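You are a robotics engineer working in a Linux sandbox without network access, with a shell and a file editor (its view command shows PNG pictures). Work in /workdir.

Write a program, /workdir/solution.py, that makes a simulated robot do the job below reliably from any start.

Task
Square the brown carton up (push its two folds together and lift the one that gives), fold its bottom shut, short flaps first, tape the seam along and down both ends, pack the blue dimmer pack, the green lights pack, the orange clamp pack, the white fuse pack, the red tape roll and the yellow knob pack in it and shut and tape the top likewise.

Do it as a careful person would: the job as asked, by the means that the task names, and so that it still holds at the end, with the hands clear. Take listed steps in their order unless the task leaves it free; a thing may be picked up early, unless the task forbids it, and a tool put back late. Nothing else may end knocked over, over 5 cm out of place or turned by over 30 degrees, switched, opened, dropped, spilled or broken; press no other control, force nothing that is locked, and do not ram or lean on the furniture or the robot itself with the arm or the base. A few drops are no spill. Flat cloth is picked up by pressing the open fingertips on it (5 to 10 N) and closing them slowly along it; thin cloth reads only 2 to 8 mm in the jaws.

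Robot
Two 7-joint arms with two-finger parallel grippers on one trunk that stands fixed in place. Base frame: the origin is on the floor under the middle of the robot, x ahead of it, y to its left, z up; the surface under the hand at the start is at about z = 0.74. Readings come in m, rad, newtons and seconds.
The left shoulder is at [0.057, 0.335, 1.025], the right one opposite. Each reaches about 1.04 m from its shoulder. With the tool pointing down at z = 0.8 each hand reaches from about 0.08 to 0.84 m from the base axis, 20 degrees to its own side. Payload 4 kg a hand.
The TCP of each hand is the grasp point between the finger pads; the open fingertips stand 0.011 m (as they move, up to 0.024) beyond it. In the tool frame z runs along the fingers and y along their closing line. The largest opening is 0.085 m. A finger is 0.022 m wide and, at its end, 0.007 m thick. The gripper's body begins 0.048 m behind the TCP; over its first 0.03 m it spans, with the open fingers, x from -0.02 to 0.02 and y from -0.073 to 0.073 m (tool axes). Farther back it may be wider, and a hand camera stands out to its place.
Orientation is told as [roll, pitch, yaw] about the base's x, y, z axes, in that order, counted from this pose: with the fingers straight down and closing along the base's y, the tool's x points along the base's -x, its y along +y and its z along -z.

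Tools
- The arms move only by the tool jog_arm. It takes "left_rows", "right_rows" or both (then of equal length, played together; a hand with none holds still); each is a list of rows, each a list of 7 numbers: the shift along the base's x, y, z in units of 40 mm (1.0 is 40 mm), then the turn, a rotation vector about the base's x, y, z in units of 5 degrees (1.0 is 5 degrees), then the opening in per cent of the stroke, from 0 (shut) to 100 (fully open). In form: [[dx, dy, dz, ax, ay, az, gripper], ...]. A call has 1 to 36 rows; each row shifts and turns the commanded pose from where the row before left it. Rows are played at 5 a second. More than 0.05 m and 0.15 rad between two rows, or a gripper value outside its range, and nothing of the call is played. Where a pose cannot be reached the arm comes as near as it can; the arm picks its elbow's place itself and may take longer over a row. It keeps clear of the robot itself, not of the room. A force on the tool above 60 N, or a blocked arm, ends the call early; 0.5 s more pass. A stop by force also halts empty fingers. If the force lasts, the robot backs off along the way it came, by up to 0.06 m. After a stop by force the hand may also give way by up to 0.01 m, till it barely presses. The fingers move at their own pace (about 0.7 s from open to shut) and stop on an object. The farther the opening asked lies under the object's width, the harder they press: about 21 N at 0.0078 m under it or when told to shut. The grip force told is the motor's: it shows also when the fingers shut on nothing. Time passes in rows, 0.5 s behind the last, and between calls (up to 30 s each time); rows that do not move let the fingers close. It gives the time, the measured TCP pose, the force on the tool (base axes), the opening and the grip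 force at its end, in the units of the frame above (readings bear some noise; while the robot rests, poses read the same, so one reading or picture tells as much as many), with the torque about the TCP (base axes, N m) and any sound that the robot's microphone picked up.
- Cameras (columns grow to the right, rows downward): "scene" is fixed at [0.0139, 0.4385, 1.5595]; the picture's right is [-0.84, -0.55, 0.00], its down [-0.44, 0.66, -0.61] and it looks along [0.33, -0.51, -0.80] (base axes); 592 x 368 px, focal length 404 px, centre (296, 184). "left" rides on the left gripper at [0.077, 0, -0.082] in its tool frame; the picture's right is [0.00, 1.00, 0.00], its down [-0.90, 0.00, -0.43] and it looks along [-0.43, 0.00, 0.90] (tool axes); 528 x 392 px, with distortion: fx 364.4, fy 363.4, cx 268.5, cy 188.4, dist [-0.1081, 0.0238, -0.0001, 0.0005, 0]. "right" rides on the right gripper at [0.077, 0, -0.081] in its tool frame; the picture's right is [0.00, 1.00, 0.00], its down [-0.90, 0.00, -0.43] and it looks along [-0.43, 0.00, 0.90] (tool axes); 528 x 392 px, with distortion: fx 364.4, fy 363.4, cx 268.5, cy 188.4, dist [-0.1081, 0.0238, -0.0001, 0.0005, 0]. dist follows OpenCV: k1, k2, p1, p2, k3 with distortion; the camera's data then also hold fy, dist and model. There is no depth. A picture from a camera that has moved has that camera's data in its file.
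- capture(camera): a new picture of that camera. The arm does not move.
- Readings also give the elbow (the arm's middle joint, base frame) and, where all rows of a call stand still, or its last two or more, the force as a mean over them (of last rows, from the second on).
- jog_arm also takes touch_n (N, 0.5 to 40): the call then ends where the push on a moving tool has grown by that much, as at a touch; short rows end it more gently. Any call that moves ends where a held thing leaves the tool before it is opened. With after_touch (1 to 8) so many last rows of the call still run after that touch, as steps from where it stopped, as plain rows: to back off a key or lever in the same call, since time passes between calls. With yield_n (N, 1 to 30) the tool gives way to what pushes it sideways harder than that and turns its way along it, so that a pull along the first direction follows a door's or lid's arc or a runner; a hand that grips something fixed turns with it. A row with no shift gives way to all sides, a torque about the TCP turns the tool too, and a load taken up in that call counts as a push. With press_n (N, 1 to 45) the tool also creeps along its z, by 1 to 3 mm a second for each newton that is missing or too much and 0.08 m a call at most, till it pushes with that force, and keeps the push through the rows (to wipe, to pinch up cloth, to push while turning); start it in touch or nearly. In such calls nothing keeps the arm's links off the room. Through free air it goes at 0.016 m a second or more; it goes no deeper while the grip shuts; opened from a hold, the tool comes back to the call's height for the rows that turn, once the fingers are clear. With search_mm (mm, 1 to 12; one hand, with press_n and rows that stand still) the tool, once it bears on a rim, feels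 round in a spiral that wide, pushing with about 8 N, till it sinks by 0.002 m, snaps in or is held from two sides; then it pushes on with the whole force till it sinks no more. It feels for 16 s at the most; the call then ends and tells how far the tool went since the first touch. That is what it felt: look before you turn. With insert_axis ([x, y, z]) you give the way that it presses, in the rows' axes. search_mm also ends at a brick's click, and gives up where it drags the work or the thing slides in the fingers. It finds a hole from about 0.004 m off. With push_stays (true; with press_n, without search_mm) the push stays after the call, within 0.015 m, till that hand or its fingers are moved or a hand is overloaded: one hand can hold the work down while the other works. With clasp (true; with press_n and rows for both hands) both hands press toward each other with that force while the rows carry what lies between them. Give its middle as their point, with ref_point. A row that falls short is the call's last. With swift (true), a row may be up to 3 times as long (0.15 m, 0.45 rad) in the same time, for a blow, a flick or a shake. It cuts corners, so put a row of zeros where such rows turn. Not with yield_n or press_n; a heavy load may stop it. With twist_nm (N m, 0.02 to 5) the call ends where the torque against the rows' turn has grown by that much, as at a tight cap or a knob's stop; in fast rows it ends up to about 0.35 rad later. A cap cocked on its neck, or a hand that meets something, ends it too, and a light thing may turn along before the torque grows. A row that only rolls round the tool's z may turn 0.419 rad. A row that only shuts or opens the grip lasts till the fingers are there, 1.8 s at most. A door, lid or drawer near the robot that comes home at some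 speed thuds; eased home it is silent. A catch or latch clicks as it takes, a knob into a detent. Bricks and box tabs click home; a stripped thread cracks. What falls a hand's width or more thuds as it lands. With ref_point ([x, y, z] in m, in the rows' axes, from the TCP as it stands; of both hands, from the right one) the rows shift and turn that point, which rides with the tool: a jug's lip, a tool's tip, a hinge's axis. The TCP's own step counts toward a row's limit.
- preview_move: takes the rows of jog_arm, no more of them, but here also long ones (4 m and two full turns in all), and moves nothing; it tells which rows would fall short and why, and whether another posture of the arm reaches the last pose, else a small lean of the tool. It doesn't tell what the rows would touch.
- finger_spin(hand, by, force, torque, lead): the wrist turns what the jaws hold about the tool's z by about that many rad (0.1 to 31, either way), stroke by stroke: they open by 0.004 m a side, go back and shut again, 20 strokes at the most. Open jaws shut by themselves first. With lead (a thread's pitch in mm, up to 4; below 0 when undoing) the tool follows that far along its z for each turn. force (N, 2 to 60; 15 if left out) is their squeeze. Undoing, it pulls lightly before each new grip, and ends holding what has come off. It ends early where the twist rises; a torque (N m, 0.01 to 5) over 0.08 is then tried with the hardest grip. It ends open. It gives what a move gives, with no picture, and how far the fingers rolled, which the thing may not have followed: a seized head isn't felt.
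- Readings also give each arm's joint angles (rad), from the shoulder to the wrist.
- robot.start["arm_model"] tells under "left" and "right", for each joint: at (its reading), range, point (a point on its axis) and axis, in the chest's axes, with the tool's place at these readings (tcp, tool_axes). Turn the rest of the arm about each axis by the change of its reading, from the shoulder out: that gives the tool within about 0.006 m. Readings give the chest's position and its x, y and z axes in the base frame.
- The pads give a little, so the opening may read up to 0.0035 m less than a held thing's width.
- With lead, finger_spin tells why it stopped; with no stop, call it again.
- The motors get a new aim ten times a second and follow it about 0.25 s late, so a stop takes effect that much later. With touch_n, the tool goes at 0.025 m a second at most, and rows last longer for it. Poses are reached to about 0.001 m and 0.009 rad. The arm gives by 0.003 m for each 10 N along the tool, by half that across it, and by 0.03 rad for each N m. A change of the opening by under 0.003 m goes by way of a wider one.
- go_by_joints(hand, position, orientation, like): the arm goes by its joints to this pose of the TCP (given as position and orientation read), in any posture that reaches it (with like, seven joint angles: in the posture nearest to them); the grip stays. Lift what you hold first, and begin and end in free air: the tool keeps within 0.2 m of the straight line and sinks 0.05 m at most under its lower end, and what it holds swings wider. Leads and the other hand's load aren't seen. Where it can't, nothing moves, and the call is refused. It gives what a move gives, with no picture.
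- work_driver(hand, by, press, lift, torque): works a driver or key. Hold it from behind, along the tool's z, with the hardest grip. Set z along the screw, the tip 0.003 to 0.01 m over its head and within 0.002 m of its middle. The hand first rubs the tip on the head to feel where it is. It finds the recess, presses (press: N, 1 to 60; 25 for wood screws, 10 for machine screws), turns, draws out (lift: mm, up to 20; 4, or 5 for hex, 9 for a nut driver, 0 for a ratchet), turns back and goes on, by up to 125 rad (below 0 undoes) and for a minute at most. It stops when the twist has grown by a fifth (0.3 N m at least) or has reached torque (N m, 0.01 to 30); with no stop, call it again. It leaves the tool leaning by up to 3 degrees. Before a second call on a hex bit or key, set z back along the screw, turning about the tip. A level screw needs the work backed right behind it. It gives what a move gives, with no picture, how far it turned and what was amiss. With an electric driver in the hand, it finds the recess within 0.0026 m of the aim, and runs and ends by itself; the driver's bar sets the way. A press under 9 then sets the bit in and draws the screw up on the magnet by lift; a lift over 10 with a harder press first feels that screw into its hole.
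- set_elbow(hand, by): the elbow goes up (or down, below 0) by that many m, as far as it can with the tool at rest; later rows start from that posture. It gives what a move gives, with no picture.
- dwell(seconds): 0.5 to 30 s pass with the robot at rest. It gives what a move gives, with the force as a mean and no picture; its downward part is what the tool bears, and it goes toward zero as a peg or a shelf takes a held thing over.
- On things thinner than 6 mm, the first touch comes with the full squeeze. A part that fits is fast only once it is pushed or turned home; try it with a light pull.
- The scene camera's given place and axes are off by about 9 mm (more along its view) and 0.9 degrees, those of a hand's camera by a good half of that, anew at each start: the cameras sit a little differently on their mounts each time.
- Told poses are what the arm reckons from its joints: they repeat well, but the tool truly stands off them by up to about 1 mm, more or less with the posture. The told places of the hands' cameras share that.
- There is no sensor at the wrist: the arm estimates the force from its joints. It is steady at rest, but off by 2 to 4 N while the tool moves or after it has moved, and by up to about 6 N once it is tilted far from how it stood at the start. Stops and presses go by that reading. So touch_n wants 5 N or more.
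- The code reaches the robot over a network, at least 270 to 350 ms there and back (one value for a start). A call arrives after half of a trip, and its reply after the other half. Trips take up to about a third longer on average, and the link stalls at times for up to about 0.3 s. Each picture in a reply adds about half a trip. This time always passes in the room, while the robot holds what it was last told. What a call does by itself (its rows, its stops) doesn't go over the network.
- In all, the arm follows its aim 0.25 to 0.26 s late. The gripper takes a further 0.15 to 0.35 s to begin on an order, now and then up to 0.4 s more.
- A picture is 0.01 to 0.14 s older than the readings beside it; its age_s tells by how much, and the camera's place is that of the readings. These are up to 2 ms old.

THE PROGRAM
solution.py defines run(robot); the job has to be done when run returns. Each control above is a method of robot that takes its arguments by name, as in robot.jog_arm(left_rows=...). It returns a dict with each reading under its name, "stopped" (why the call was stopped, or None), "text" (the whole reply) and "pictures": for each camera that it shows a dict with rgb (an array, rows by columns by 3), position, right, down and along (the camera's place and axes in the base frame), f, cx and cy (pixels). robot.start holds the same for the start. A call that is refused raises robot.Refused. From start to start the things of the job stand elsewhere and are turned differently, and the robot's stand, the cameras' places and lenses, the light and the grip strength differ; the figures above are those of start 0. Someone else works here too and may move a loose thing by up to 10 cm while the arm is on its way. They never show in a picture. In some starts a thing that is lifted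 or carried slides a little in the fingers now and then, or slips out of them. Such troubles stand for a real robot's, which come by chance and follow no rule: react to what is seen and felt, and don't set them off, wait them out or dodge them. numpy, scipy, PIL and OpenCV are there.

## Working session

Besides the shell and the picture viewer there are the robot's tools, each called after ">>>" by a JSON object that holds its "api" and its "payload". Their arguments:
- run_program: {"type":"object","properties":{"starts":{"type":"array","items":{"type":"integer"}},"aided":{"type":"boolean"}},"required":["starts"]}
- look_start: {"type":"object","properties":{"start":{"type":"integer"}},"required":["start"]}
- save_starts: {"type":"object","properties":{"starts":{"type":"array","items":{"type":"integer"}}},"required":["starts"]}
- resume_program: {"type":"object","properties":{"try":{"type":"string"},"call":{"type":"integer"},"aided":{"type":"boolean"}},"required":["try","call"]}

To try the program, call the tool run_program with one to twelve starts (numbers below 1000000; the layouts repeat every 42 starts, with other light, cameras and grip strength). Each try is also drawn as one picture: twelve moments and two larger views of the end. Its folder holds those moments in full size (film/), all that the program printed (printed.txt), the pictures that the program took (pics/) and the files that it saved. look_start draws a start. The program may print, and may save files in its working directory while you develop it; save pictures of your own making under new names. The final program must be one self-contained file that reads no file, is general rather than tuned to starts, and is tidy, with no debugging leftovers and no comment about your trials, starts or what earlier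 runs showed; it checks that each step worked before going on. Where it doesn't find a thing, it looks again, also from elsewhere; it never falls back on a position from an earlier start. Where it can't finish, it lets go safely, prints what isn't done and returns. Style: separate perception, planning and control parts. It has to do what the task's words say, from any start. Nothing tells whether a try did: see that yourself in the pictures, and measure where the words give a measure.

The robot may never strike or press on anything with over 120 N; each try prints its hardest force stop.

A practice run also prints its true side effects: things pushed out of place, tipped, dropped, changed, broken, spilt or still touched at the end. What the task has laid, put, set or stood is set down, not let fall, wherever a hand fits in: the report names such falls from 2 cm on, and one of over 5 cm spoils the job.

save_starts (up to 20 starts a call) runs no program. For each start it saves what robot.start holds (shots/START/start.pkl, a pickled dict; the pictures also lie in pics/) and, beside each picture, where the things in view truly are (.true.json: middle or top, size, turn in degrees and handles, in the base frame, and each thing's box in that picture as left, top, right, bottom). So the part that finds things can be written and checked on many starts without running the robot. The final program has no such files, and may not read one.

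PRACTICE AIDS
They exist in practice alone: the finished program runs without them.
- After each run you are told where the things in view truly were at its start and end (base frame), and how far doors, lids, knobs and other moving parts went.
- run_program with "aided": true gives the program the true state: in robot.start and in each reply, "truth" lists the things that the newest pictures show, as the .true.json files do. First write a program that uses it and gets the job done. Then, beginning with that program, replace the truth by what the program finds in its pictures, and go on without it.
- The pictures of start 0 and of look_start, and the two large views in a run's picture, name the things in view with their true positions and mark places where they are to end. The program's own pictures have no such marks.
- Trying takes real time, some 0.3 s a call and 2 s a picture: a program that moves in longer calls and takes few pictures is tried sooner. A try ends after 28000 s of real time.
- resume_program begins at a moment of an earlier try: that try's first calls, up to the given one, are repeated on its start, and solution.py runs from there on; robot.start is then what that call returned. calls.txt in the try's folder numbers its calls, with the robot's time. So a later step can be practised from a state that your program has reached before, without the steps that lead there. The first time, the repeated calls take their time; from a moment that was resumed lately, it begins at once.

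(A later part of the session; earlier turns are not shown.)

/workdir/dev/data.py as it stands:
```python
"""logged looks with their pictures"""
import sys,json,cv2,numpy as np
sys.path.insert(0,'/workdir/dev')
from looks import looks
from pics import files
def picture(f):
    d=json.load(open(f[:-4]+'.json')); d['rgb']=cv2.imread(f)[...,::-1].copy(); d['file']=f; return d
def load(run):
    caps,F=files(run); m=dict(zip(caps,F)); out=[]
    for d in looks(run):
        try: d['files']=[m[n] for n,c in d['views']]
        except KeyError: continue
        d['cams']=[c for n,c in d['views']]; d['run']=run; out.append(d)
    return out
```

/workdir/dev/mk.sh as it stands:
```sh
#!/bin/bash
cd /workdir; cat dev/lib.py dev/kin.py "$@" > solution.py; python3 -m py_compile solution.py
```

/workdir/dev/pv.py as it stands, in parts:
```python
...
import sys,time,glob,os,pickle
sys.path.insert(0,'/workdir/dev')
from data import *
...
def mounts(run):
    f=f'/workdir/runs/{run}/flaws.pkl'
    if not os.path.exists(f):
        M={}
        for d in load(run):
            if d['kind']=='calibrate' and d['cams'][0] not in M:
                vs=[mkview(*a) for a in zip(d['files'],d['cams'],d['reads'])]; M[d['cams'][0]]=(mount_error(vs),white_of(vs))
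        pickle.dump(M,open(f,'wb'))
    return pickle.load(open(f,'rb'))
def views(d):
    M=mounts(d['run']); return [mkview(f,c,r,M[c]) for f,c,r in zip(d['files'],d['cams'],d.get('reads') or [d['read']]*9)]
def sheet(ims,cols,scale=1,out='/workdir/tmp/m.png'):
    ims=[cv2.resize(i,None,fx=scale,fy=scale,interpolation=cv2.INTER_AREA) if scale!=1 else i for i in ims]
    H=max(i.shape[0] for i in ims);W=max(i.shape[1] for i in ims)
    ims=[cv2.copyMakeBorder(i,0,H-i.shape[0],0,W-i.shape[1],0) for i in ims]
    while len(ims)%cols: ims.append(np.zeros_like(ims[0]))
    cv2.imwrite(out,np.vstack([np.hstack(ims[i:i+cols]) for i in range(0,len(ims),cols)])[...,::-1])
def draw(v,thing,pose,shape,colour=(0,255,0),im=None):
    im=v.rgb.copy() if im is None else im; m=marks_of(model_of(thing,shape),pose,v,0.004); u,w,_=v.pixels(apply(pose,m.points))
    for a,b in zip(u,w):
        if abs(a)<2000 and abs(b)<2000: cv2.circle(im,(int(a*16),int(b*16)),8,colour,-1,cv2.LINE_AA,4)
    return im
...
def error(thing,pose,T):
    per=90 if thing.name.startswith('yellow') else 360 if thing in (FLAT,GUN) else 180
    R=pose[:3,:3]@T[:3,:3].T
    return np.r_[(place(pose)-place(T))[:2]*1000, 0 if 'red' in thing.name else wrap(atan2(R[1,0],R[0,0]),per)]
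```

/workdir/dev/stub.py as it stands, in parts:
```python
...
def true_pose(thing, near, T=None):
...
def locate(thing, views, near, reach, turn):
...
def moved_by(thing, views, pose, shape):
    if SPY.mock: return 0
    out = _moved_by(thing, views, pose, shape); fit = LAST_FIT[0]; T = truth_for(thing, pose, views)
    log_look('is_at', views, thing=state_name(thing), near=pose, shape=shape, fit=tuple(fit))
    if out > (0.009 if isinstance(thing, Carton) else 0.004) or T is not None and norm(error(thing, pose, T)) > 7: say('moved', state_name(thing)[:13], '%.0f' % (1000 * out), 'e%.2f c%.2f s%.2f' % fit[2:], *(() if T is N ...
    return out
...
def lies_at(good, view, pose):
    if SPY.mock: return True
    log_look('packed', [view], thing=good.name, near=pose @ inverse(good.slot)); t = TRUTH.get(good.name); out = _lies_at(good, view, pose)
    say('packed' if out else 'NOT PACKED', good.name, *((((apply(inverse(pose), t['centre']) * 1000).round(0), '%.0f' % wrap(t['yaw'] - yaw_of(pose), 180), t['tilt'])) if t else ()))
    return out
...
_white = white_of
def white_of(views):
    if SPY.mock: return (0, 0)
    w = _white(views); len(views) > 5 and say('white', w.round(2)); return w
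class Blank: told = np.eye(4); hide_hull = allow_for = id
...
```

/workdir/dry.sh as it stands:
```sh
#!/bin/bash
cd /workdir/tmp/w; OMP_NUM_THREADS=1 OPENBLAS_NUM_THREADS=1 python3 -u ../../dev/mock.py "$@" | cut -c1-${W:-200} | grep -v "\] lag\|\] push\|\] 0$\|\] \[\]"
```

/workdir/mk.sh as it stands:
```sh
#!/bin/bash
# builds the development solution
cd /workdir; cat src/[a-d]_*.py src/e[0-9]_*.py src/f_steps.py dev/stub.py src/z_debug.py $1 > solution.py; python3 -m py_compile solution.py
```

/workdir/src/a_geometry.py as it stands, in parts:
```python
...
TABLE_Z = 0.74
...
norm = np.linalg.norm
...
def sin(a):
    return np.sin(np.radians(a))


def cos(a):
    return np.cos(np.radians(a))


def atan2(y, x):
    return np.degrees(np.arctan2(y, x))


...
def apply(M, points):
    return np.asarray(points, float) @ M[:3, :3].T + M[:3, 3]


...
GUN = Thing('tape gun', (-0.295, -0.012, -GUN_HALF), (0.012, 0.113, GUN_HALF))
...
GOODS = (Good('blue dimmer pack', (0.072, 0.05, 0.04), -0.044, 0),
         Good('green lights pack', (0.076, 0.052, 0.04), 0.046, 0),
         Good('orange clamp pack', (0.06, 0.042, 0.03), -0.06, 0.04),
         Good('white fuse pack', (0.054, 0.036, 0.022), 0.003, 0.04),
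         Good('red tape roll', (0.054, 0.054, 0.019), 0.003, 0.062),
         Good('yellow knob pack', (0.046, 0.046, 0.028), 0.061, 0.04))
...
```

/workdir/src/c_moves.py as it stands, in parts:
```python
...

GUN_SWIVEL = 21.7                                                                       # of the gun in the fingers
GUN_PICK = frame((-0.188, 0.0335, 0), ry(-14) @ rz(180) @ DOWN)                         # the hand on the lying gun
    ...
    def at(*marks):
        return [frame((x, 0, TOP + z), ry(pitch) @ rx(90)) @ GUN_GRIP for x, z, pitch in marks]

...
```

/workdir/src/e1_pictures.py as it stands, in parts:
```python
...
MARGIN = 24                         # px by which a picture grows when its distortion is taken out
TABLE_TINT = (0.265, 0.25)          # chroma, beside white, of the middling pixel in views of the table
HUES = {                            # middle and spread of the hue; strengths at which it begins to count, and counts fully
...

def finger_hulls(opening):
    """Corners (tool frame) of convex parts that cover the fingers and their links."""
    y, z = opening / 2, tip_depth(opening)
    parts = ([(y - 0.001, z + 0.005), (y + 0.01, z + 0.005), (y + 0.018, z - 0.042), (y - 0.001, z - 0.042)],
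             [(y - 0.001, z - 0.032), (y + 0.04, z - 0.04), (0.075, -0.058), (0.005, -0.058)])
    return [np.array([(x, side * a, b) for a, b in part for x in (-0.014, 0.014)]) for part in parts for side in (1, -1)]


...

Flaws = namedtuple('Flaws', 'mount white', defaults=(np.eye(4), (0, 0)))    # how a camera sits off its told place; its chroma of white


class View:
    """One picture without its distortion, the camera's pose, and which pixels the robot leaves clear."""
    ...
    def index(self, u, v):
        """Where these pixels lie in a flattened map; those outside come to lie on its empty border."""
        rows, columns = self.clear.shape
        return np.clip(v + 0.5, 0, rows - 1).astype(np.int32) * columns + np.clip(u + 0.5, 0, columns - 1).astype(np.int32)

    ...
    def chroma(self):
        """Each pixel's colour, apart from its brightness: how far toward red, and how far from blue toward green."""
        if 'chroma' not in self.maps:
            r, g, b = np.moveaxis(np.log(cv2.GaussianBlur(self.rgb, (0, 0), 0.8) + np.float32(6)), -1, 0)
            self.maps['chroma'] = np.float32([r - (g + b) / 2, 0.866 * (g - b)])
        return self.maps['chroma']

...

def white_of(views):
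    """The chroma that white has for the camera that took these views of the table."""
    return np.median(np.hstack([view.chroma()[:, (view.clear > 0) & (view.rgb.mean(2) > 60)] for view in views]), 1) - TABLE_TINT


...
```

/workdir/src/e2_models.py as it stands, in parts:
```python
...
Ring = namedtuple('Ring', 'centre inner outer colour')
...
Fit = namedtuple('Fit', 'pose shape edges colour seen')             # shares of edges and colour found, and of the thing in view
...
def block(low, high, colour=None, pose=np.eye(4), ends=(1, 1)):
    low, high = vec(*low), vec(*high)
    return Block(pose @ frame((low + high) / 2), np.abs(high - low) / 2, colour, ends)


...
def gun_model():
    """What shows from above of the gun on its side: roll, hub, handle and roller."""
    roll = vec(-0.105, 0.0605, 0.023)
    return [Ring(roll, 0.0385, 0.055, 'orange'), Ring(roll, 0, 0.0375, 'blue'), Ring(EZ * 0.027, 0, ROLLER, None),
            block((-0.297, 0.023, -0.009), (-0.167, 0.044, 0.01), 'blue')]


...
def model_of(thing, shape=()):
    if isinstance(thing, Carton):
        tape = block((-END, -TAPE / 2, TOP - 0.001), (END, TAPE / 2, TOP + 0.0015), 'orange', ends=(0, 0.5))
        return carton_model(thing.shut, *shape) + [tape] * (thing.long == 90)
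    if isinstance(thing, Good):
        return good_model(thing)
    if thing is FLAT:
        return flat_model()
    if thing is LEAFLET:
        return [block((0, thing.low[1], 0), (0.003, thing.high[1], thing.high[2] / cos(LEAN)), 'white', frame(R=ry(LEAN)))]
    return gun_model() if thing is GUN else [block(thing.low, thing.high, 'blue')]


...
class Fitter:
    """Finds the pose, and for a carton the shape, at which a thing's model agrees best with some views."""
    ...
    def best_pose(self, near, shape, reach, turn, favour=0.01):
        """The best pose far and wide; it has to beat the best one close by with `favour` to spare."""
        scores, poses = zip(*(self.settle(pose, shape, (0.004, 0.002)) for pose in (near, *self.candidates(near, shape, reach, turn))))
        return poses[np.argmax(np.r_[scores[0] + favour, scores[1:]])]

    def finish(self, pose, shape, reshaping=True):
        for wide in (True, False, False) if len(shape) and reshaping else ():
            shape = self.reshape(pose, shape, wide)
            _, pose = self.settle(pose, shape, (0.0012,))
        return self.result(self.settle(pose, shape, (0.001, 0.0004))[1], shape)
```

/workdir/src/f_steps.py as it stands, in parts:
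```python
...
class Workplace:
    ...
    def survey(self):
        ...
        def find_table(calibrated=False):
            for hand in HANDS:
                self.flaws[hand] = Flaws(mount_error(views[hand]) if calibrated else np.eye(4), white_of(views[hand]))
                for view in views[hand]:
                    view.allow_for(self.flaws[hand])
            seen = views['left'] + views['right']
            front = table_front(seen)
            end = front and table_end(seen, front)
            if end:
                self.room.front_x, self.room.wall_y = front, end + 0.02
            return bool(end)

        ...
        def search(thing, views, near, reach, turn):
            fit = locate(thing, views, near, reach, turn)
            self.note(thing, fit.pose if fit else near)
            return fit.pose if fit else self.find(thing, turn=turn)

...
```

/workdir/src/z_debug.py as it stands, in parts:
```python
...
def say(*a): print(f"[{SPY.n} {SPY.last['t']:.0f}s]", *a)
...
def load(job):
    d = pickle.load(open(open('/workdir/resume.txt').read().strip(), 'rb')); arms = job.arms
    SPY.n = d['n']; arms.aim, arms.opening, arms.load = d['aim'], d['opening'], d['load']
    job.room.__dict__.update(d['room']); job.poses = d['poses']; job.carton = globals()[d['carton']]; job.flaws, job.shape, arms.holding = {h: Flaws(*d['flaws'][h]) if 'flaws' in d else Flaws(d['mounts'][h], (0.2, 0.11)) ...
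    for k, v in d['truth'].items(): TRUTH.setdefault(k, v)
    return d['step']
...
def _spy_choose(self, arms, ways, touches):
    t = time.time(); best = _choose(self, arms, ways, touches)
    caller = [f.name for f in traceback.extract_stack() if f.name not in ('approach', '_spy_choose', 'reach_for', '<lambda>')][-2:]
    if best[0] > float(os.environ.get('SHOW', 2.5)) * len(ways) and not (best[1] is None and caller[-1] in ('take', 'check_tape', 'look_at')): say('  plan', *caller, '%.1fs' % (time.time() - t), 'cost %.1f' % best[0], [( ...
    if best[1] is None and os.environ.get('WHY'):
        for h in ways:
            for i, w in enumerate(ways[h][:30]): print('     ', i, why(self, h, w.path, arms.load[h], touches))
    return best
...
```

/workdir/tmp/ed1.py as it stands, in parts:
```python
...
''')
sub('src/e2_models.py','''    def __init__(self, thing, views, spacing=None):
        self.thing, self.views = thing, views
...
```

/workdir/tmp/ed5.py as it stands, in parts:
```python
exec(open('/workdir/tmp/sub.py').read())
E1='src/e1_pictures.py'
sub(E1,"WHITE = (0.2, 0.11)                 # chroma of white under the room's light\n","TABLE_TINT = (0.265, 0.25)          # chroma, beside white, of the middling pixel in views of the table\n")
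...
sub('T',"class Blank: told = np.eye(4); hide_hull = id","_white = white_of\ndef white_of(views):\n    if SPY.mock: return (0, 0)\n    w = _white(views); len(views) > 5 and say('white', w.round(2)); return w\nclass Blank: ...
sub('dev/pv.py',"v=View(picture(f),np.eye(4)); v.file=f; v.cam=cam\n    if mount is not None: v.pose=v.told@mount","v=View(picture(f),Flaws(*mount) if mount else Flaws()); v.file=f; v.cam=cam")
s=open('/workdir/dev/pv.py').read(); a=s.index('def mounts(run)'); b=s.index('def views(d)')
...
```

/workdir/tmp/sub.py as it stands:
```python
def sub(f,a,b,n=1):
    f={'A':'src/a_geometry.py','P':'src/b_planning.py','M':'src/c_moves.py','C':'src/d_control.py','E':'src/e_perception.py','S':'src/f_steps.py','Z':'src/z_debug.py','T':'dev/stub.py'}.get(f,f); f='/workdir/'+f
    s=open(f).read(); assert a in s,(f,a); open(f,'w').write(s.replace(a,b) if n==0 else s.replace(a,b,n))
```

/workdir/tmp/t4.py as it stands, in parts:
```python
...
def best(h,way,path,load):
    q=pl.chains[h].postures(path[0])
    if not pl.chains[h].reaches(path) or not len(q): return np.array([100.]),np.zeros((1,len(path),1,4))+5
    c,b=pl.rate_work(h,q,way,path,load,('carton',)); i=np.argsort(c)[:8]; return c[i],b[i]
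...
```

```bash
cd /workdir; cat > tmp/ed6.py <<'E'
exec(open('/workdir/tmp/sub.py').read())
E1='src/e1_pictures.py'; E2='src/e2_models.py'
s=open('/workdir/'+E1).read(); a=s.index('TABLE_TINT ='); b=s.index('def finger_hulls')
open('/workdir/'+E1,'w').write(s[:a]+'''TINTS = {'left': (0.264, 0.232), 'right': (0.266, 0.272)}      # middling chroma, beside white, of each side of the room
HUES = {                            # middle and spread of the hue; strengths at which it begins to count, and counts fully
    'red': (2, 11, 0.12, 0.24), 'orange': (30, 7, 0.12, 0.24), 'wood': (42, 6, 0.3, 0.5), 'brown': (42, 9, 0.12, 0.24),
    'amber': (43, 6, 0.68, 0.84), 'yellow': (58, 7, 0.12, 0.24), 'green': (165, 22, 0.12, 0.24),
    'slate': (204, 9, 0.12, 0.24), 'blue': (210, 5, 0.12, 0.24)}
Flaws = namedtuple('Flaws', 'mount white', defaults=(np.eye(4), (0, 0)))    # a camera's: how it sits off its told place, its chroma of white


'''+s[b:].replace('''Flaws = namedtuple('Flaws', 'mount white', defaults=(np.eye(4), (0, 0)))    # how a camera sits off its told place; its chroma of white


''',''))
sub(E1,'''def white_of(views):
    """The chroma that white has for the camera that took these views of the table."""''','''def white_of(hand, views):
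    """The chroma that white has for a hand's camera, by its views of the table."""''')
sub(E1,"- TABLE_TINT","- TINTS[hand]")
sub('S',"white_of(views[hand])","white_of(hand, views[hand])")
sub('T',"def white_of(views):","def white_of(hand, views):"); sub('T',"_white(views)","_white(hand, views)")
sub('dev/pv.py',"white_of(vs)","white_of(d['cams'][0],vs)")
sub(E2,"Ring(roll, 0.0385, 0.055, 'orange'), Ring(roll, 0, 0.0375, 'blue')","Ring(roll, 0.0385, 0.055, 'amber'), Ring(roll, 0, 0.0375, 'slate')")
sub(E2,"(-0.167, 0.044, 0.01), 'blue')","(-0.167, 0.044, 0.01), 'slate')")
sub(E2,"[block(thing.low, thing.high, 'blue')]","[block(thing.low, thing.high, 'slate')]")
E
python3 tmp/ed6.py; rm runs/*/flaws.pkl
cat > tmp/q7.py <<'E'
"""regression: replays logged finds and packed checks"""
exec(open('/workdir/dev/pv.py').read())
import multiprocessing as mp
pat=re.compile(sys.argv[1]); G={g.name:g for g in GOODS}
def one(run):
    out=[]
    try: L=load(run); mounts(run)
    except Exception: return out
    for d in L:
        if d['kind'] not in('find','packed','is_at') or not pat.search(d['kind']+' '+d['thing']): continue
        try: vs=views(d)
        except KeyError: continue
        thing=globals().get(d['thing']) or G[d['thing']]; FIT=[]
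        global likely
        lk=likely
        def likely(t,f): FIT.append(f); return lk(t,f)
        if d['kind']=='find': ok=locate(thing,vs,d['near'],d['reach'],d['turn']); fit=FIT[0]
        elif d['kind']=='is_at': ok=moved_by(thing,vs,d['near'],d['shape'])<1; fit=FIT[0]
        else:
            f=Fitter(thing,vs); near=d['near']@thing.slot; fit=f.finish(f.best_pose(near,(),(0.035,0.035),30),()); ok=lies_at(thing,vs[0],near)
        likely=lk
        try: T=true_pose(thing,fit.pose,d['truth']); err=error(thing,fit.pose,T)
        except Exception: err=np.full(3,np.nan)
        out.append((run,d['n'],d['kind']+(' survey' if len(vs)>2 else ''),d['thing'],d['cams'][-1][0],bool(ok),*fit[2:],err))
    return out
runs=[r for r in sorted(os.listdir('/workdir/runs')) if r>=(sys.argv[2] if len(sys.argv)>2 else '051')]
with mp.Pool(2) as p: A=sum(p.map(one,runs,1),[])
for key in sorted({a[2:4] for a in A}):
    B=[a for a in A if a[2:4]==key]; v=np.array([a[6:9] for a in B]); e=np.array([norm(a[9][:2]) for a in B])
    print(*key,len(B),'ok',sum(a[5] for a in B),'e',np.percentile(v[:,0],(0,10,50)).round(2),'c',np.percentile(v[:,1],(0,10,50)).round(2),'err',np.nanpercentile(e,(50,90,100)).round(1))
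    for a in B:
        if not a[5] or norm(a[9][:2])>12: print('     ',a[0][:3]+a[0][9:],a[1],a[4],a[5],np.round(a[6:9],2),a[9].round())
E
export OMP_NUM_THREADS=1; time python3 tmp/q7.py "find (blue|green|oran|white|red|yell|GUN|GOODS|LEAF)|packed" 2>&1 | tail -80
```

```text
find GOODS_BOARD 12 ok 12 e [0.54 0.55 0.57] c [0.67 0.69 0.75] err [1.6 1.7 2.4]
find GUN 36 ok 27 e [0.1  0.48 0.55] c [0.29 0.32 0.46] err [  1.1   2.7 111. ]
      05252 131 r False [0.55 0.35 1.  ] [1. 3. 0.]
      05253 96 r False [0.55 0.39 1.  ] [ 0. -0. -0.]
      05454 98 r False [0.52 0.32 1.  ] [ 1. -0.  0.]
      05454 265 r False [0.52 0.32 1.  ] [1. 1. 0.]
      05459 367 r False [0.1  0.32 0.98] [64. 91. 58.]
      05459 369 r False [0.38 0.29 1.  ] [41. 50. 30.]
      05460 96 r False [0.56 0.37 1.  ] [0. 0. 0.]
      05462 96 r False [0.54 0.32 1.  ] [-0. -1.  0.]
      05462 288 r False [0.54 0.32 1.  ] [ 0. -1.  0.]
find LEAFLET 6 ok 6 e [0.49 0.49 0.49] c [0.71 0.72 0.78] err [1.8 1.9 1.9]
find blue dimmer pack 15 ok 15 e [0.39 0.4  0.44] c [0.82 0.83 0.92] err [0.8 2.4 2.7]
find green lights pack 17 ok 14 e [0.27 0.28 0.41] c [0.17 0.17 0.65] err [  0.7 117.6 117.8]
      05465 36 l False [0.28 0.17 1.  ] [-56. 103.  -1.]
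      05465 77 l False [0.27 0.17 1.  ] [-56. 104.  -2.]
      05465 120 l False [0.28 0.17 1.  ] [-55. 104.  -1.]
find yellow knob pack 2 ok 2 e [0.58 0.58 0.58] c [0.66 0.68 0.73] err [0.5 0.5 0.5]
find survey GOODS_BOARD 21 ok 21 e [0.48 0.5  0.53] c [0.62 0.67 0.7 ] err [1.1 2.  2.4]
find survey GUN 21 ok 21 e [0.35 0.4  0.43] c [0.78 0.86 0.92] err [1.7 4.8 6.1]
find survey LEAFLET 22 ok 21 e [0.22 0.37 0.41] c [0.5  0.54 0.62] err [  3.9   6.1 130. ]
      05149 23 r False [0.22 0.78 0.59] [127. -25.   0.]
find survey blue dimmer pack 19 ok 19 e [0.38 0.39 0.4 ] c [0.76 0.87 0.92] err [0.9 1.6 2.8]
find survey green lights pack 18 ok 18 e [0.37 0.39 0.42] c [0.75 0.75 0.78] err [0.9 1.9 2.1]
find survey orange clamp pack 15 ok 15 e [0.47 0.48 0.49] c [0.57 0.71 0.8 ] err [1.  2.  2.6]
find survey red tape roll 15 ok 15 e [0.42 0.45 0.46] c [0.92 0.94 0.96] err [1.5 2.1 2.3]
find survey white fuse pack 15 ok 15 e [0.49 0.52 0.55] c [0.68 0.83 0.91] err [1.1 1.4 1.7]
find survey yellow knob pack 15 ok 15 e [0.47 0.49 0.5 ] c [0.79 0.81 0.83] err [1.  1.8 2.5]
packed blue dimmer pack 11 ok 11 e [0.51 0.51 0.54] c [0.63 0.63 0.66] err [1.2 1.9 2.1]
packed green lights pack 11 ok 11 e [0.45 0.46 0.49] c [0.45 0.45 0.48] err [1.  1.6 1.9]
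packed orange clamp pack 11 ok 11 e [0.49 0.49 0.52] c [0.38 0.42 0.47] err [1.5 1.9 2.2]
packed red tape roll 11 ok 11 e [0.29 0.52 0.54] c [0.93 0.93 0.98] err [ 1.   2.1 11. ]
packed white fuse pack 11 ok 11 e [0.45 0.46 0.5 ] c [0.87 0.91 0.99] err [1.1 1.5 2.4]
packed yellow knob pack 11 ok 11 e [0.29 0.3  0.45] c [0.44 0.45 0.54] err [ 1.1  7.9 11.3]
real	8m7.203s
user	14m24.547s
sys	0m2.561s
```

```bash
cd /workdir; cat > tmp/q8.py <<'E'
exec(open('/workdir/dev/pv.py').read())
ims=[]
for run,ns in (('054_start54',(98,)),('054_start59',(367,369,371)),('054_start62',(96,)),('054_start63',range(80,110))):
  for d in load(run):
    if d['kind']=='find' and d['thing']=='GUN' and d['n'] in ns:
        v=views(d)[-1]; Gp=true_pose(GUN,None,d['truth']); x,y=v.chroma()-np.float32(v.white)[:,None,None]; s=''
        g=lambda a,b,z: np.array([(x,y,z) for x in np.linspace(-a,a,9) for y in np.linspace(-b,b,9)])
        for P in (g(.02,.02,.023)+(-.105,.06,0),g(.05,.006,.01)+(-.23,.0335,0),[(-.105+0.046*cos(a),.0605+0.046*sin(a),.023) for a in range(0,360,20)]):
            P=apply(Gp,P); m=np.median([v.at(x,P),v.at(y,P)],1); s+=' %.0f %.2f |'%(atan2(m[1],m[0])%360,norm(m))
        print(run,d['n'],s); ims.append(draw(v,GUN,Fit(*d['fit']).pose,()))
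sheet(ims,3,0.75)
E
python3 tmp/q8.py
```

```text
054_start54 98  210 0.47 | 209 0.69 | 29 0.21 |
054_start59 367  214 0.52 | 52 0.38 | 38 0.60 |
054_start59 369  213 0.57 | 210 0.66 | 39 0.71 |
054_start59 371  211 0.66 | 209 0.71 | 41 0.83 |
054_start62 96  210 0.49 | 209 0.71 | 33 0.23 |
054_start63 94  210 0.62 | 208 0.77 | 37 0.58 |
```

View /workdir/tmp/m.png

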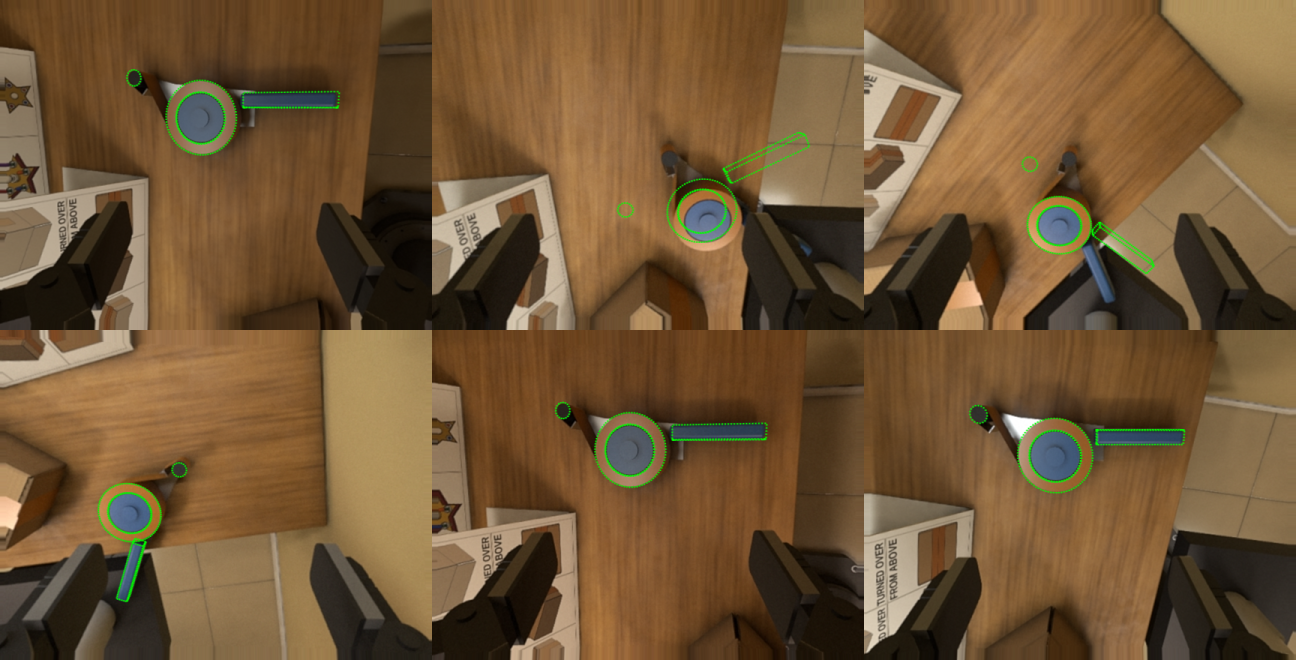

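```bash
cd /workdir; cat > tmp/ed7.py <<'E'
exec(open('/workdir/tmp/sub.py').read())
E1='src/e1_pictures.py'; E2='src/e2_models.py'
sub(E2,"0.055, 'amber')","0.055, None)")
sub(E1,"""    'amber': (43, 6, 0.68, 0.84), 'yellow': (58, 7, 0.12, 0.24), 'green': (165, 22, 0.12, 0.24),
    'slate': (204, 9, 0.12, 0.24), 'blue'""","""    'yellow': (58, 7, 0.12, 0.24), 'green': (165, 22, 0.12, 0.24), 'slate': (206, 10, 0.12, 0.24), 'blue'""")
E
python3 tmp/ed7.py; grep -l "lost its hold" runs/05*/out.txt runs/04[7-9]*/out.txt; for r in 054_start62 054_start64 054_start59; do echo == $r; grep -B6 -A12 "lost its hold" runs/$r/out.txt | cut -c1-200 | head -24; done; cat runs/054_start59/printed.txt | head -20; ls runs/054_start59
```

```text
runs/052_start56/out.txt
runs/054_start59/out.txt
runs/054_start62/out.txt
runs/054_start64/out.txt
== 054_start62
[87 267s] find BOTTOM_BEGUN l [ 0.4   -0.228] 47 off 9 e0.47 c0.90 s1.00 [ 1 84 -8 86 -5] err [ 0.3 -2.6  0.  -0.4] 
[87 267s] STEP 4 fold the long bottom flaps call 87 cpu 86 real 490
[94 296s] find BOTTOM_FOLDED l [ 0.401 -0.229] 47 off 3 e0.53 c0.94 s1.00 [ 0 90 44 91 48] err [ 0.4 -2.2  0.   0.3] 
[94 296s] STEP 5 tape the bottom call 94 cpu 91 real 527
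[96 302s] find GUN r [ 0.651 -0.677] 0 off 3 e0.54 c0.91 s1.00 err [-0.4 -1.1  0.   0.1] 
[101 313s] gripped L F[-1. -1. -1.] e[ 0. -0.  0.] w85.1 R F[-1.  1.  2.] e[ 0. -0.  0.] w22.1
Trying again to tape the bottom: the right hand has lost its hold.
[104 319s] TROUBLE ['tape', 'take_gun', 'play', '<lambda>', 'check_hold']
[104 319s]  L F[-2. -1. -1.] e[0. 0. 0.] w85.1 R F[2. 1. 0.] e[0. 0. 0.] w0.0
[107 323s] find GUN r [ 0.657 -0.698] 14 off 60 e0.52 c0.65 s0.95 err [-0.1 -0.5  0.   0.1] 
[109 326s] find GUN r [ 0.658 -0.698] 14 off 1 e0.51 c0.68 s0.99 err [-0.  -0.1  0.   0.3] 
[114 336s] gripped L F[ 1. -0. -0.] e[ 0. -0.  0.] w85.1 R F[2. 1. 2.] e[-0.  0. -0.] w22.1
[117 342s] lifted L F[-1. -0. -1.] e[ 0. -0. -0.] w85.1 R F[ 0.  0. -3.] e[-0.  0. -1.] w22.1
[123 357s] GRIP [-0.  0. -1.] 0.2 0
[124 361s] straddled L F[ 2.  4. 14.] e[ 1. -1. 11.] w70.7 R F[ 0.  2. -3.] e[-1.  1.  0.] w22.1
[126 366s] lag 0.0107 0.0
[126 366s] far L F[-1. -0. 14.] e[-0. -1. 11.] w71.5 R F[ 5.  7. -4.] e[1. 3. 2.] w22.1
[127 370s] half L F[-1.  3. 13.] e[ 1. -0. 11.] w71.5 R F[2. 4. 7.] e[-1.  1.  5.] w22.1
  [128] TEXT ['stopped in row 3 (left hand): the held thing left the tool; the commanded pose is now the measured one']
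== 054_start64
[100 296s] find BOTTOM_FOLDED l [ 0.386 -0.234] 43 off 3 e0.55 c0.95 s1.00 [ 1 90 44 87 45] err [0.1 2.1 0.  0.5] 
[100 296s] STEP 5 tape the bottom call 100 cpu 90 real 498
[102 302s] find GUN r [ 0.534 -0.754] -14 off 1 e0.55 c0.54 s1.00 err [-0.4 -0.1  0.  -0.2] 
[107 312s] gripped L F[-2. -0.  1.] e[-0.  0. -0.] w85.1 R F[-1.  0.  3.] e[ 0. -0.  0.] w22.0
[110 318s] lifted L F[-2. -0. -0.] e[-0. -0. -0.] w85.1 R F[ 0.  0. -3.] e[-0. -0.  0.] w22.0
  [111] TEXT ['heard: thud', 'stopped in row 21 (right hand): the held thing left the tool; the commanded pose is now the measured one']
Trying again to tape the bottom: the right hand has lost its hold.
[111 325s] TROUBLE ['tape', 'reach_for', 'approach', 'approach', 'swing', 'play', '<lambda>', 'check_hold']
[111 325s]  L F[-1. -2.  1.] e[0. 0. 0.] w70.3 R F[-1. -1. -1.] e[0. 0. 0.] w0.0
[114 330s] find GUN r [ 0.536 -0.755] 0 off 41 e0.51 c0.59 s1.00 err [-0.8 -1.1  0.  -0.6] 
[116 336s] find GUN r [ 0.536 -0.753] 1 off 3 e0.51 c0.62 s1.00 err [-0.3  0.8  0.  -0.1] 
[121 345s] gripped L F[-2. -0.  0.] e[-0.  0.  0.] w69.9 R F[-2. -0.  3.] e[-0. -0. -0.] w22.0
[124 351s] lifted L F[-1. -0. -0.] e[-0.  0. -0.] w69.9 R F[-0. -0. -5.] e[-0. -0.  0.] w22.0
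[131 366s] GRIP [-0.  0. -1.] -0.9 0
[132 370s] straddled L F[ 0. -2. 17.] e[ 0. -0. 11.] w72.6 R F[-0. -0. -4.] e[ 0. -0.  0.] w22.0
[134 375s] lag 0.0103 0.0
[134 375s] far L F[ 0. -1. 17.] e[ 0. -0. 11.] w72.6 R F[ 5.  3. -4.] e[2. 2. 1.] w22.0
[135 380s] half L F[ 0.  0. 15.] e[ 0. -0. 11.] w72.6 R F[2. 3. 8.] e[-0.  1.  5.] w22.0
  [136] TEXT ['stopped in row 3 (left hand): the held thing left the tool; the commanded pose is now the measured one']
--
[242 690s] packed white fuse pack [ 0. -1. -0.] -0 0
[242 690s] STEP 12 pack the red tape roll call 242 cpu 164 real 1124
[247 701s] gripped L F[-2. -0.  0.] e[-0. -1. -0.] w85.1 R F[-1. -1.  2.] e[ 0. -0.  0.] w54.0
[250 711s] put L F[-0. -0. -0.] e[-0. -1. -0.] w85.1 R F[-1. -0.  2.] e[ 0. -0. -1.] w54.0
== 054_start59
  [154] TEXT ['stopped in row 3 (left hand): the held thing left the tool; the commanded pose is now the measured one']
[157 477s] find OPEN l [ 0.357 -0.218] -5 off 3 e0.31 c0.93 s1.00 [-1  1  1  0  1] err [-1.2  0.3  1.5  0.1] 
[157 477s] NOT FOUND BOTTOM_TAPED l [ 0.383 -0.208] 73 off 69 e0.07 c0.65 s1.00 [ 2 90 90 90 90] err [25.4 10.1  0.  78.5] 
[157 477s]   spot station 18.7s [ 0.38  -0.244] 50 0.4 [0.1 0.2 0.  0.3 0.  0.  0. ]
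[157 477s]   plan turn_over swing_to 13.6s cost 100.0 []
[161 516s] pinched L F[ 1.  2. -1.] e[-0.  0.  1.] w3.6 R F[ 2. -0.  1.] e[ 0. -0. -0.] w60.0
Trying again to turn the carton over: the left hand has lost its hold.
[163 522s] TROUBLE ['turn_over', 'swing_to', 'play', '<lambda>', 'check_hold']
[163 522s]  L F[ 0.  0. -1.] e[ 0. -0.  0.] w40.0 R F[ 1. -1.  2.] e[-1.  1. -1.] w61.2
  [164] TEXT ['right hand out of reach, approached as far as the arm can: row 5 (row 5: joint 6, 7 at its end (1 is at the shoulder); short by 0.02 m and 0.0 rad)']
[164 524s]   spot station 8.0s [ 0.38  -0.244] 50 0.4 [0.1 0.2 0.  0.3 0.  0.  0. ]
[164 524s]   plan turn_over swing_to 27.1s cost 100.0 []
[166 552s] moved OPEN inf e0.02 c1.08 s0.54 true [-16.7  30.8   1.5 -35.7]
[168 556s] find OPEN l [ 0.371 -0.25 ] 30 off 98 e0.31 c0.96 s0.94 [-2  1  1  1  8] err [-2.3 -0.7  1.5 -0.3] 
[170 562s] find OPEN l [ 0.373 -0.251] 31 off 4 e0.30 c0.90 s1.00 [0 1 0 0 9] err [-0.3 -1.9  1.5  0.4] 
[174 574s] pinched L F[1. 2. 1.] e[0. 0. 0.] w84.8 R F[-1. -0.  0.] e[-1. -0. -1.] w3.6
[179 580s] find OPEN l [ 0.395 -0.241] 50 off 7 e0.31 c0.81 s0.93 [0 0 3 1 3] err [-3.7 -0.3  0.   0.3] 
[183 596s] spread L F[ 5. -2.  1.] e[ 1. -1.  0.] w0.0 R F[-4.  2.  4.] e[-1.  1.  3.] w0.0
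[187 608s] find OPEN l [ 0.398 -0.243] 50 off 4 e0.33 c0.91 s1.00 [-2  0  4  1 -2] err [-0.5 -2.3  0.   0. ] 
[187 608s] STEP 8 pack the blue dimmer pack call 187 cpu 184 real 1031
[194 625s] gripped L F[-1.  2.  3.] e[-0.  0.  1.] w50.0 R F[-0.  0.  1.] e[-0.  1. -0.] w84.8
[197 639s] put L F[0. 2. 4.] e[ 1. -0.  4.] w50.0 R F[-1. -1.  1.] e[-0.  1. -0.] w84.8
[200 644s] packed blue dimmer pack [-0. -1. -0.] 0 0
[200 644s] STEP 9 pack the green lights pack call 200 cpu 186 real 1073
calls.txt
ck_0.pkl
ck_1.pkl
ck_10.pkl
ck_11.pkl
ck_12.pkl
ck_13.pkl
ck_14.pkl
ck_15.pkl
ck_16.pkl
ck_17.pkl
ck_2.pkl
ck_3.pkl
ck_4.pkl
ck_5.pkl
ck_6.pkl
ck_7.pkl
ck_8.pkl
ck_9.pkl
film
film.png
flaws.pkl
log.txt
looks.pkl
mounts.pkl
out.txt
pics
printed.txt
solution.py
```

```bash
cd /workdir; cat dev/mock.py | head -70; cat dryall.sh; cat dev/ck.py; grep -A8 -B3 "lost its hold" runs/052_start56/out.txt | cut -c1-180; grep -n "lost its hold" runs/054_start64/out.txt; sed -n '/STEP 16/,$p' runs/054_start59/out.txt | cut -c1-180 | tail -32
```

```text
"""Kinematics-only stand-in for the robot: checks that plans exist and rows are legal."""
import os,sys,pickle,json,numpy as np
from scipy.spatial.transform import Rotation as Rot
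sys.path.insert(0,'/workdir/dev'); from layouts import things
class Refused(Exception): pass
class Mock:
    offline=True; Refused=Refused
    def __init__(s,S,n):
        s.S=S; s.start=pickle.load(open(f'/workdir/shots/{n%42}/start.pkl','rb'))
        s.start['truth']=things(n)
        s.k={h:S['Chain'](s.start['arm_model'][h],np.array(s.start['chest position'])) for h in S['HANDS']}
        s.q={h:np.array(s.start[h+'_joint angles']) for h in s.k}; s.t=0; s.w={h:0.085 for h in s.k}
        s.cmd={h:s.pose(h) for h in s.k}
    def pose(s,h):
        p,R,_,_=s.k[h].forward(s.q[h][None]); return s.S['frame'](p[0],R[0])
    def reply(s):
        r=dict(stopped=None,text='t:',t=s.t,pictures={c:None for c in ('left','right','scene')})
        for h in s.k:
            M=s.pose(h); r[h+'_position']=M[:3,3].tolist(); r[h+'_orientation']=Rot.from_matrix(M[:3,:3]@s.S['DOWN']).as_euler('xyz').tolist()
            r[h+'_joint angles']=s.q[h].tolist(); r[h+'_ft_force']=[0,0,0]; r[h+'_wrist_torque']=[0,0,0]; r[h+'_width']=s.w[h]; r[h+'_grasp_force']=0
        return r
    def jog_arm(s,left_rows=None,right_rows=None,**k):
        n=0
        for h,rows in (('left',left_rows),('right',right_rows)):
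            worst=0;mg=9
            for r in rows or ():
                d=np.array(r[:3])*0.04; a=np.radians(r[3:6])*5
                assert np.linalg.norm(d)<=0.0501 and np.linalg.norm(a)<=0.1501,r
                s.cmd[h]=s.S['frame'](s.cmd[h][:3,3]+d,Rot.from_rotvec(a).as_matrix()@s.cmd[h][:3,:3])
                c,m=s.k[h].track(s.q[h][None],[s.cmd[h]]); s.q[h]=c[0,0]; worst=max(worst,m[0]); mg=min(mg,s.k[h].margin(s.q[h])); s.w[h]=r[6]*0.00085
            if worst>0.02 or mg<0.03: print('  MOCK',h,'miss %.3f margin %.2f'%(worst,mg))
            n=max(n,len(rows or ()))
        s.t+=n*0.2+0.9; return s.reply()
    def go_by_joints(s,hand,position,orientation,like):
        s.q[hand]=np.array(like); s.cmd[hand]=s.S['frame'](position,Rot.from_euler('xyz',orientation).as_matrix()@s.S['DOWN']); s.t+=3.2; return s.reply()
    def capture(s,camera): s.t+=0.5; return s.reply()
    def dwell(s,seconds): s.t+=seconds; return s.reply()
    def set_elbow(s,hand,by):
        c,r=s.k[hand].elbow_choices(s.q[hand][None],s.cmd[hand]); s.q[hand]=c[0,np.abs(r[0]-by).argmin()]; s.t+=3; return s.reply()
if __name__=='__main__':
    for n in sys.argv[1:]:
        S={}; exec(compile(open(os.environ.get('SOL','/workdir/solution.py')).read(),'solution.py','exec'),S); print('=====',n); S['run'](Mock(S,int(n)))
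#!/bin/bash
cd /workdir; cp solution.py tmp/sol_mock.py; mkdir -p tmp/dry; L=${@:-$(seq 0 41)}
for n in $L; do echo $n; done | SOL=/workdir/tmp/sol_mock.py nice xargs -P 2 -I{} sh -c './dry.sh {} > tmp/dry/{}.txt 2>&1'
"""job as it stood at a checkpoint, on the mock"""
import sys,pickle,os,numpy as np
sys.path.insert(0,'/workdir/dev'); from mock import Mock
exec(compile(open('/workdir/solution.py').read(),'solution.py','exec'))
def job_at(run,i):
    global SPY
    n=int(run.split('start')[1]); m=Mock(globals(),n); d=pickle.load(open(f'/workdir/runs/{run}/ck_{i}.pkl','rb'))
    for l in open(f'/workdir/runs/{run}/log.txt'):
        k,_,_,r=eval(l,dict(array=np.array,np=np))
        if k<=d['n']: last=r
    for h in HANDS: m.q[h]=np.array(last[h+'_joint angles']); m.cmd[h]=m.pose(h)
    m.start.update({k:v for k,v in m.reply().items() if k!='pictures'}); SPY=Spy(m); job=Job(SPY)
    job.room.__dict__.update(d['room']); job.poses=d['poses']; job.carton=globals()[d['carton']]; job.shape=d['shape']; SPY.known=set(job.poses); return job
[233 663s] STEP 9 pack the white fuse pack call 233 cpu 139 real 922
[237 671s] gripped white fuse pack L F[-1.  1.  2.] e[ 0. -0.  0.] w35.9 R F[ 0. -0.  2.] e[0. 0. 1.] w85.3
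  [238] TEXT ['stopped in row 8 (left hand): the held thing left the tool; the commanded pose is now the measured one']
[238 674s] TROUBLE the left hand has lost its hold ['pack', 'play', '<lambda>', 'check_hold']
[238 674s]  L F[-3. -1. -1.] e[0. 0. 0.] w0.0 R F[ 1. -1.  0.] e[0. 0. 0.] w85.3
[243 683s] gripped white fuse pack L F[-1. -0.  0.] e[ 1. -0.  0.] w35.9 R F[-0. -1.  1.] e[0. 1. 0.] w85.3
[245 686s]    hand 0.86 0.87 [-0.  0.  4.] -2.0
[245 686s] in hand [0. 0. 0.] 0.0 true [ 0. -0.  1.] tilt 0
[246 689s] put L F[ 0. -1. -2.] e[ 1.  0. -0.] w35.9 R F[-0. -2.  1.] e[1. 0. 1.] w85.3
[249 693s] packed white fuse pack [ 3. -1.  6.] -0 0
[249 693s] STEP 10 pack the red tape roll call 249 cpu 140 real 959
[253 704s] gripped red tape roll L F[-1.  1. -0.] e[ 0.  0. -0.] w54.0 R F[-0. -1.  1.] e[0. 1. 1.] w85.3
58:Trying again to tape the bottom: the right hand has lost its hold.
122:Trying again to pack the yellow knob pack: the right hand has lost its hold.
A move was cut short: the right hand has lost its hold.
[361 1112s] find TOP_TAPED l [ 0.399 -0.246] 51 off 1 e0.51 c0.59 s1.00 [-2 90 90 90 90] err [-1.1 -0.5  0.  -0. ] 
[361 1112s] find TOP_FOLDED l [ 0.399 -0.247] 51 off 2 e0.31 c0.89 s1.00 [-4 80 49 82 42] err [-1.1 -1.7  0.  -0. ] 
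[361 1112s] SEAM 1.00
[363 1119s] LEG 1 0.088
[365 1127s] LEG -1 0.088
[365 1127s] STEP 17 put the tape gun back call 365 cpu 243 real 1655
[367 1132s] NOT FOUND GUN r [ 0.432 -0.496] 30 off 300 e0.09 c0.25 s0.98 
[369 1135s] NOT FOUND GUN r [ 0.408 -0.533] 3 off 213 e0.38 c0.37 s1.00 
[371 1138s] find GUN r [ 0.364 -0.581] -27 off 290 e0.46 c0.49 s1.00 
[373 1146s] find GUN r [ 0.366 -0.582] -27 off 2 e0.45 c0.51 s1.00 
[373 1146s]   plan fetch_gun_back take_gun 0.0s cost 100.0 []
[375 1155s]   plan fetch_gun_back take_gun 0.0s cost 100.0 []
Trying again to put the tape gun back: the arms find no way to do it.
[375 1155s] TROUBLE ['fetch_gun_back', 'take_gun', 'reach_for', 'approach']
[375 1155s]  L F[-1.  1. -0.] e[1. 0. 0.] w84.8 R F[-2.  0.  0.] e[0. 0. 0.] w85.2
[377 1158s] find GUN r [ 0.367 -0.582] -27 off 1 e0.54 c0.54 s1.00 err [-0.6  0.9  0.   0.1] 
[377 1158s]   plan fetch_gun_back take_gun 0.0s cost 100.0 []
[379 1164s]   plan fetch_gun_back take_gun 0.0s cost 100.0 []
Trying again to put the tape gun back: the arms find no way to do it.
[379 1164s] TROUBLE ['fetch_gun_back', 'take_gun', 'reach_for', 'approach']
[379 1164s]  L F[1. 1. 1.] e[0. 0. 0.] w84.8 R F[ 1. -1. -0.] e[0. 0. 0.] w85.2
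[381 1168s] find GUN r [ 0.367 -0.582] -27 off 1 e0.55 c0.54 s1.00 err [-0.5  1.   0.  -0.1] 
[381 1168s]   plan fetch_gun_back take_gun 0.0s cost 100.0 []
[383 1175s]   plan fetch_gun_back take_gun 0.0s cost 100.0 []
Trying again to put the tape gun back: the arms find no way to do it.
[383 1175s] TROUBLE ['fetch_gun_back', 'take_gun', 'reach_for', 'approach']
[383 1175s]  L F[0. 1. 1.] e[-0. -0. -0.] w84.8 R F[-2.  1.  0.] e[0. 0. 0.] w85.2
[385 1178s] find GUN r [ 0.367 -0.583] -27 off 1 e0.54 c0.54 s1.00 err [-0.3  0.5  0.  -0.1] 
[385 1178s]   plan fetch_gun_back take_gun 0.0s cost 100.0 []
[387 1184s]   plan fetch_gun_back take_gun 0.0s cost 100.0 []
[387 1184s] FAILED (Trouble('the arms find no way to do it'), ['do', 'fetch_gun_back', 'take_gun', 'reach_for', 'approach'])
```

```bash
cd /workdir; cat > tmp/ed8.py <<'E'
exec(open('/workdir/tmp/sub.py').read())
sub('Z',"    if best[1] is None and os.environ.get('WHY'):","""    for h, p in best[1] or ():
        if os.environ.get('CARRY') and len(arms.load[h]):
            c = p.lead_balls[:, -4, :3] - (self.room.front_x, self.room.wall_y, TABLE_Z)
            say('  CARRY', caller[0], len(p.lead), len(p.postures), 'min x %.2f max x %.2f min y %.2f max z %.2f len %.2f' % (c[:, 0].min(), c[:, 0].max(), c[:, 1].min(), c[:, 2].max(), norm(np.diff(c, axis=0), axis=1).sum()), c[0].round(2), c[-1].round(2))
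    if best[1] is None and os.environ.get('WHY'):""")
sub('M',"GUN_SWIVEL = 21.7 ","GUN_SWIVEL = 21.7 ")
E
python3 tmp/ed8.py; ./mk.sh; export CARRY=1; time ./dryall.sh 0 3 5 8 11 14 17 19 22 26 30 37; for n in 0 3 5 8 11 14 17 19 22 26 30 37; do echo == $n; grep -E "CARRY|FAILED" tmp/dry/$n.txt; done
```

```text
Still running in the background as job /tmp/bash_jobs.1000/954e00625086 (pid 14227).
```

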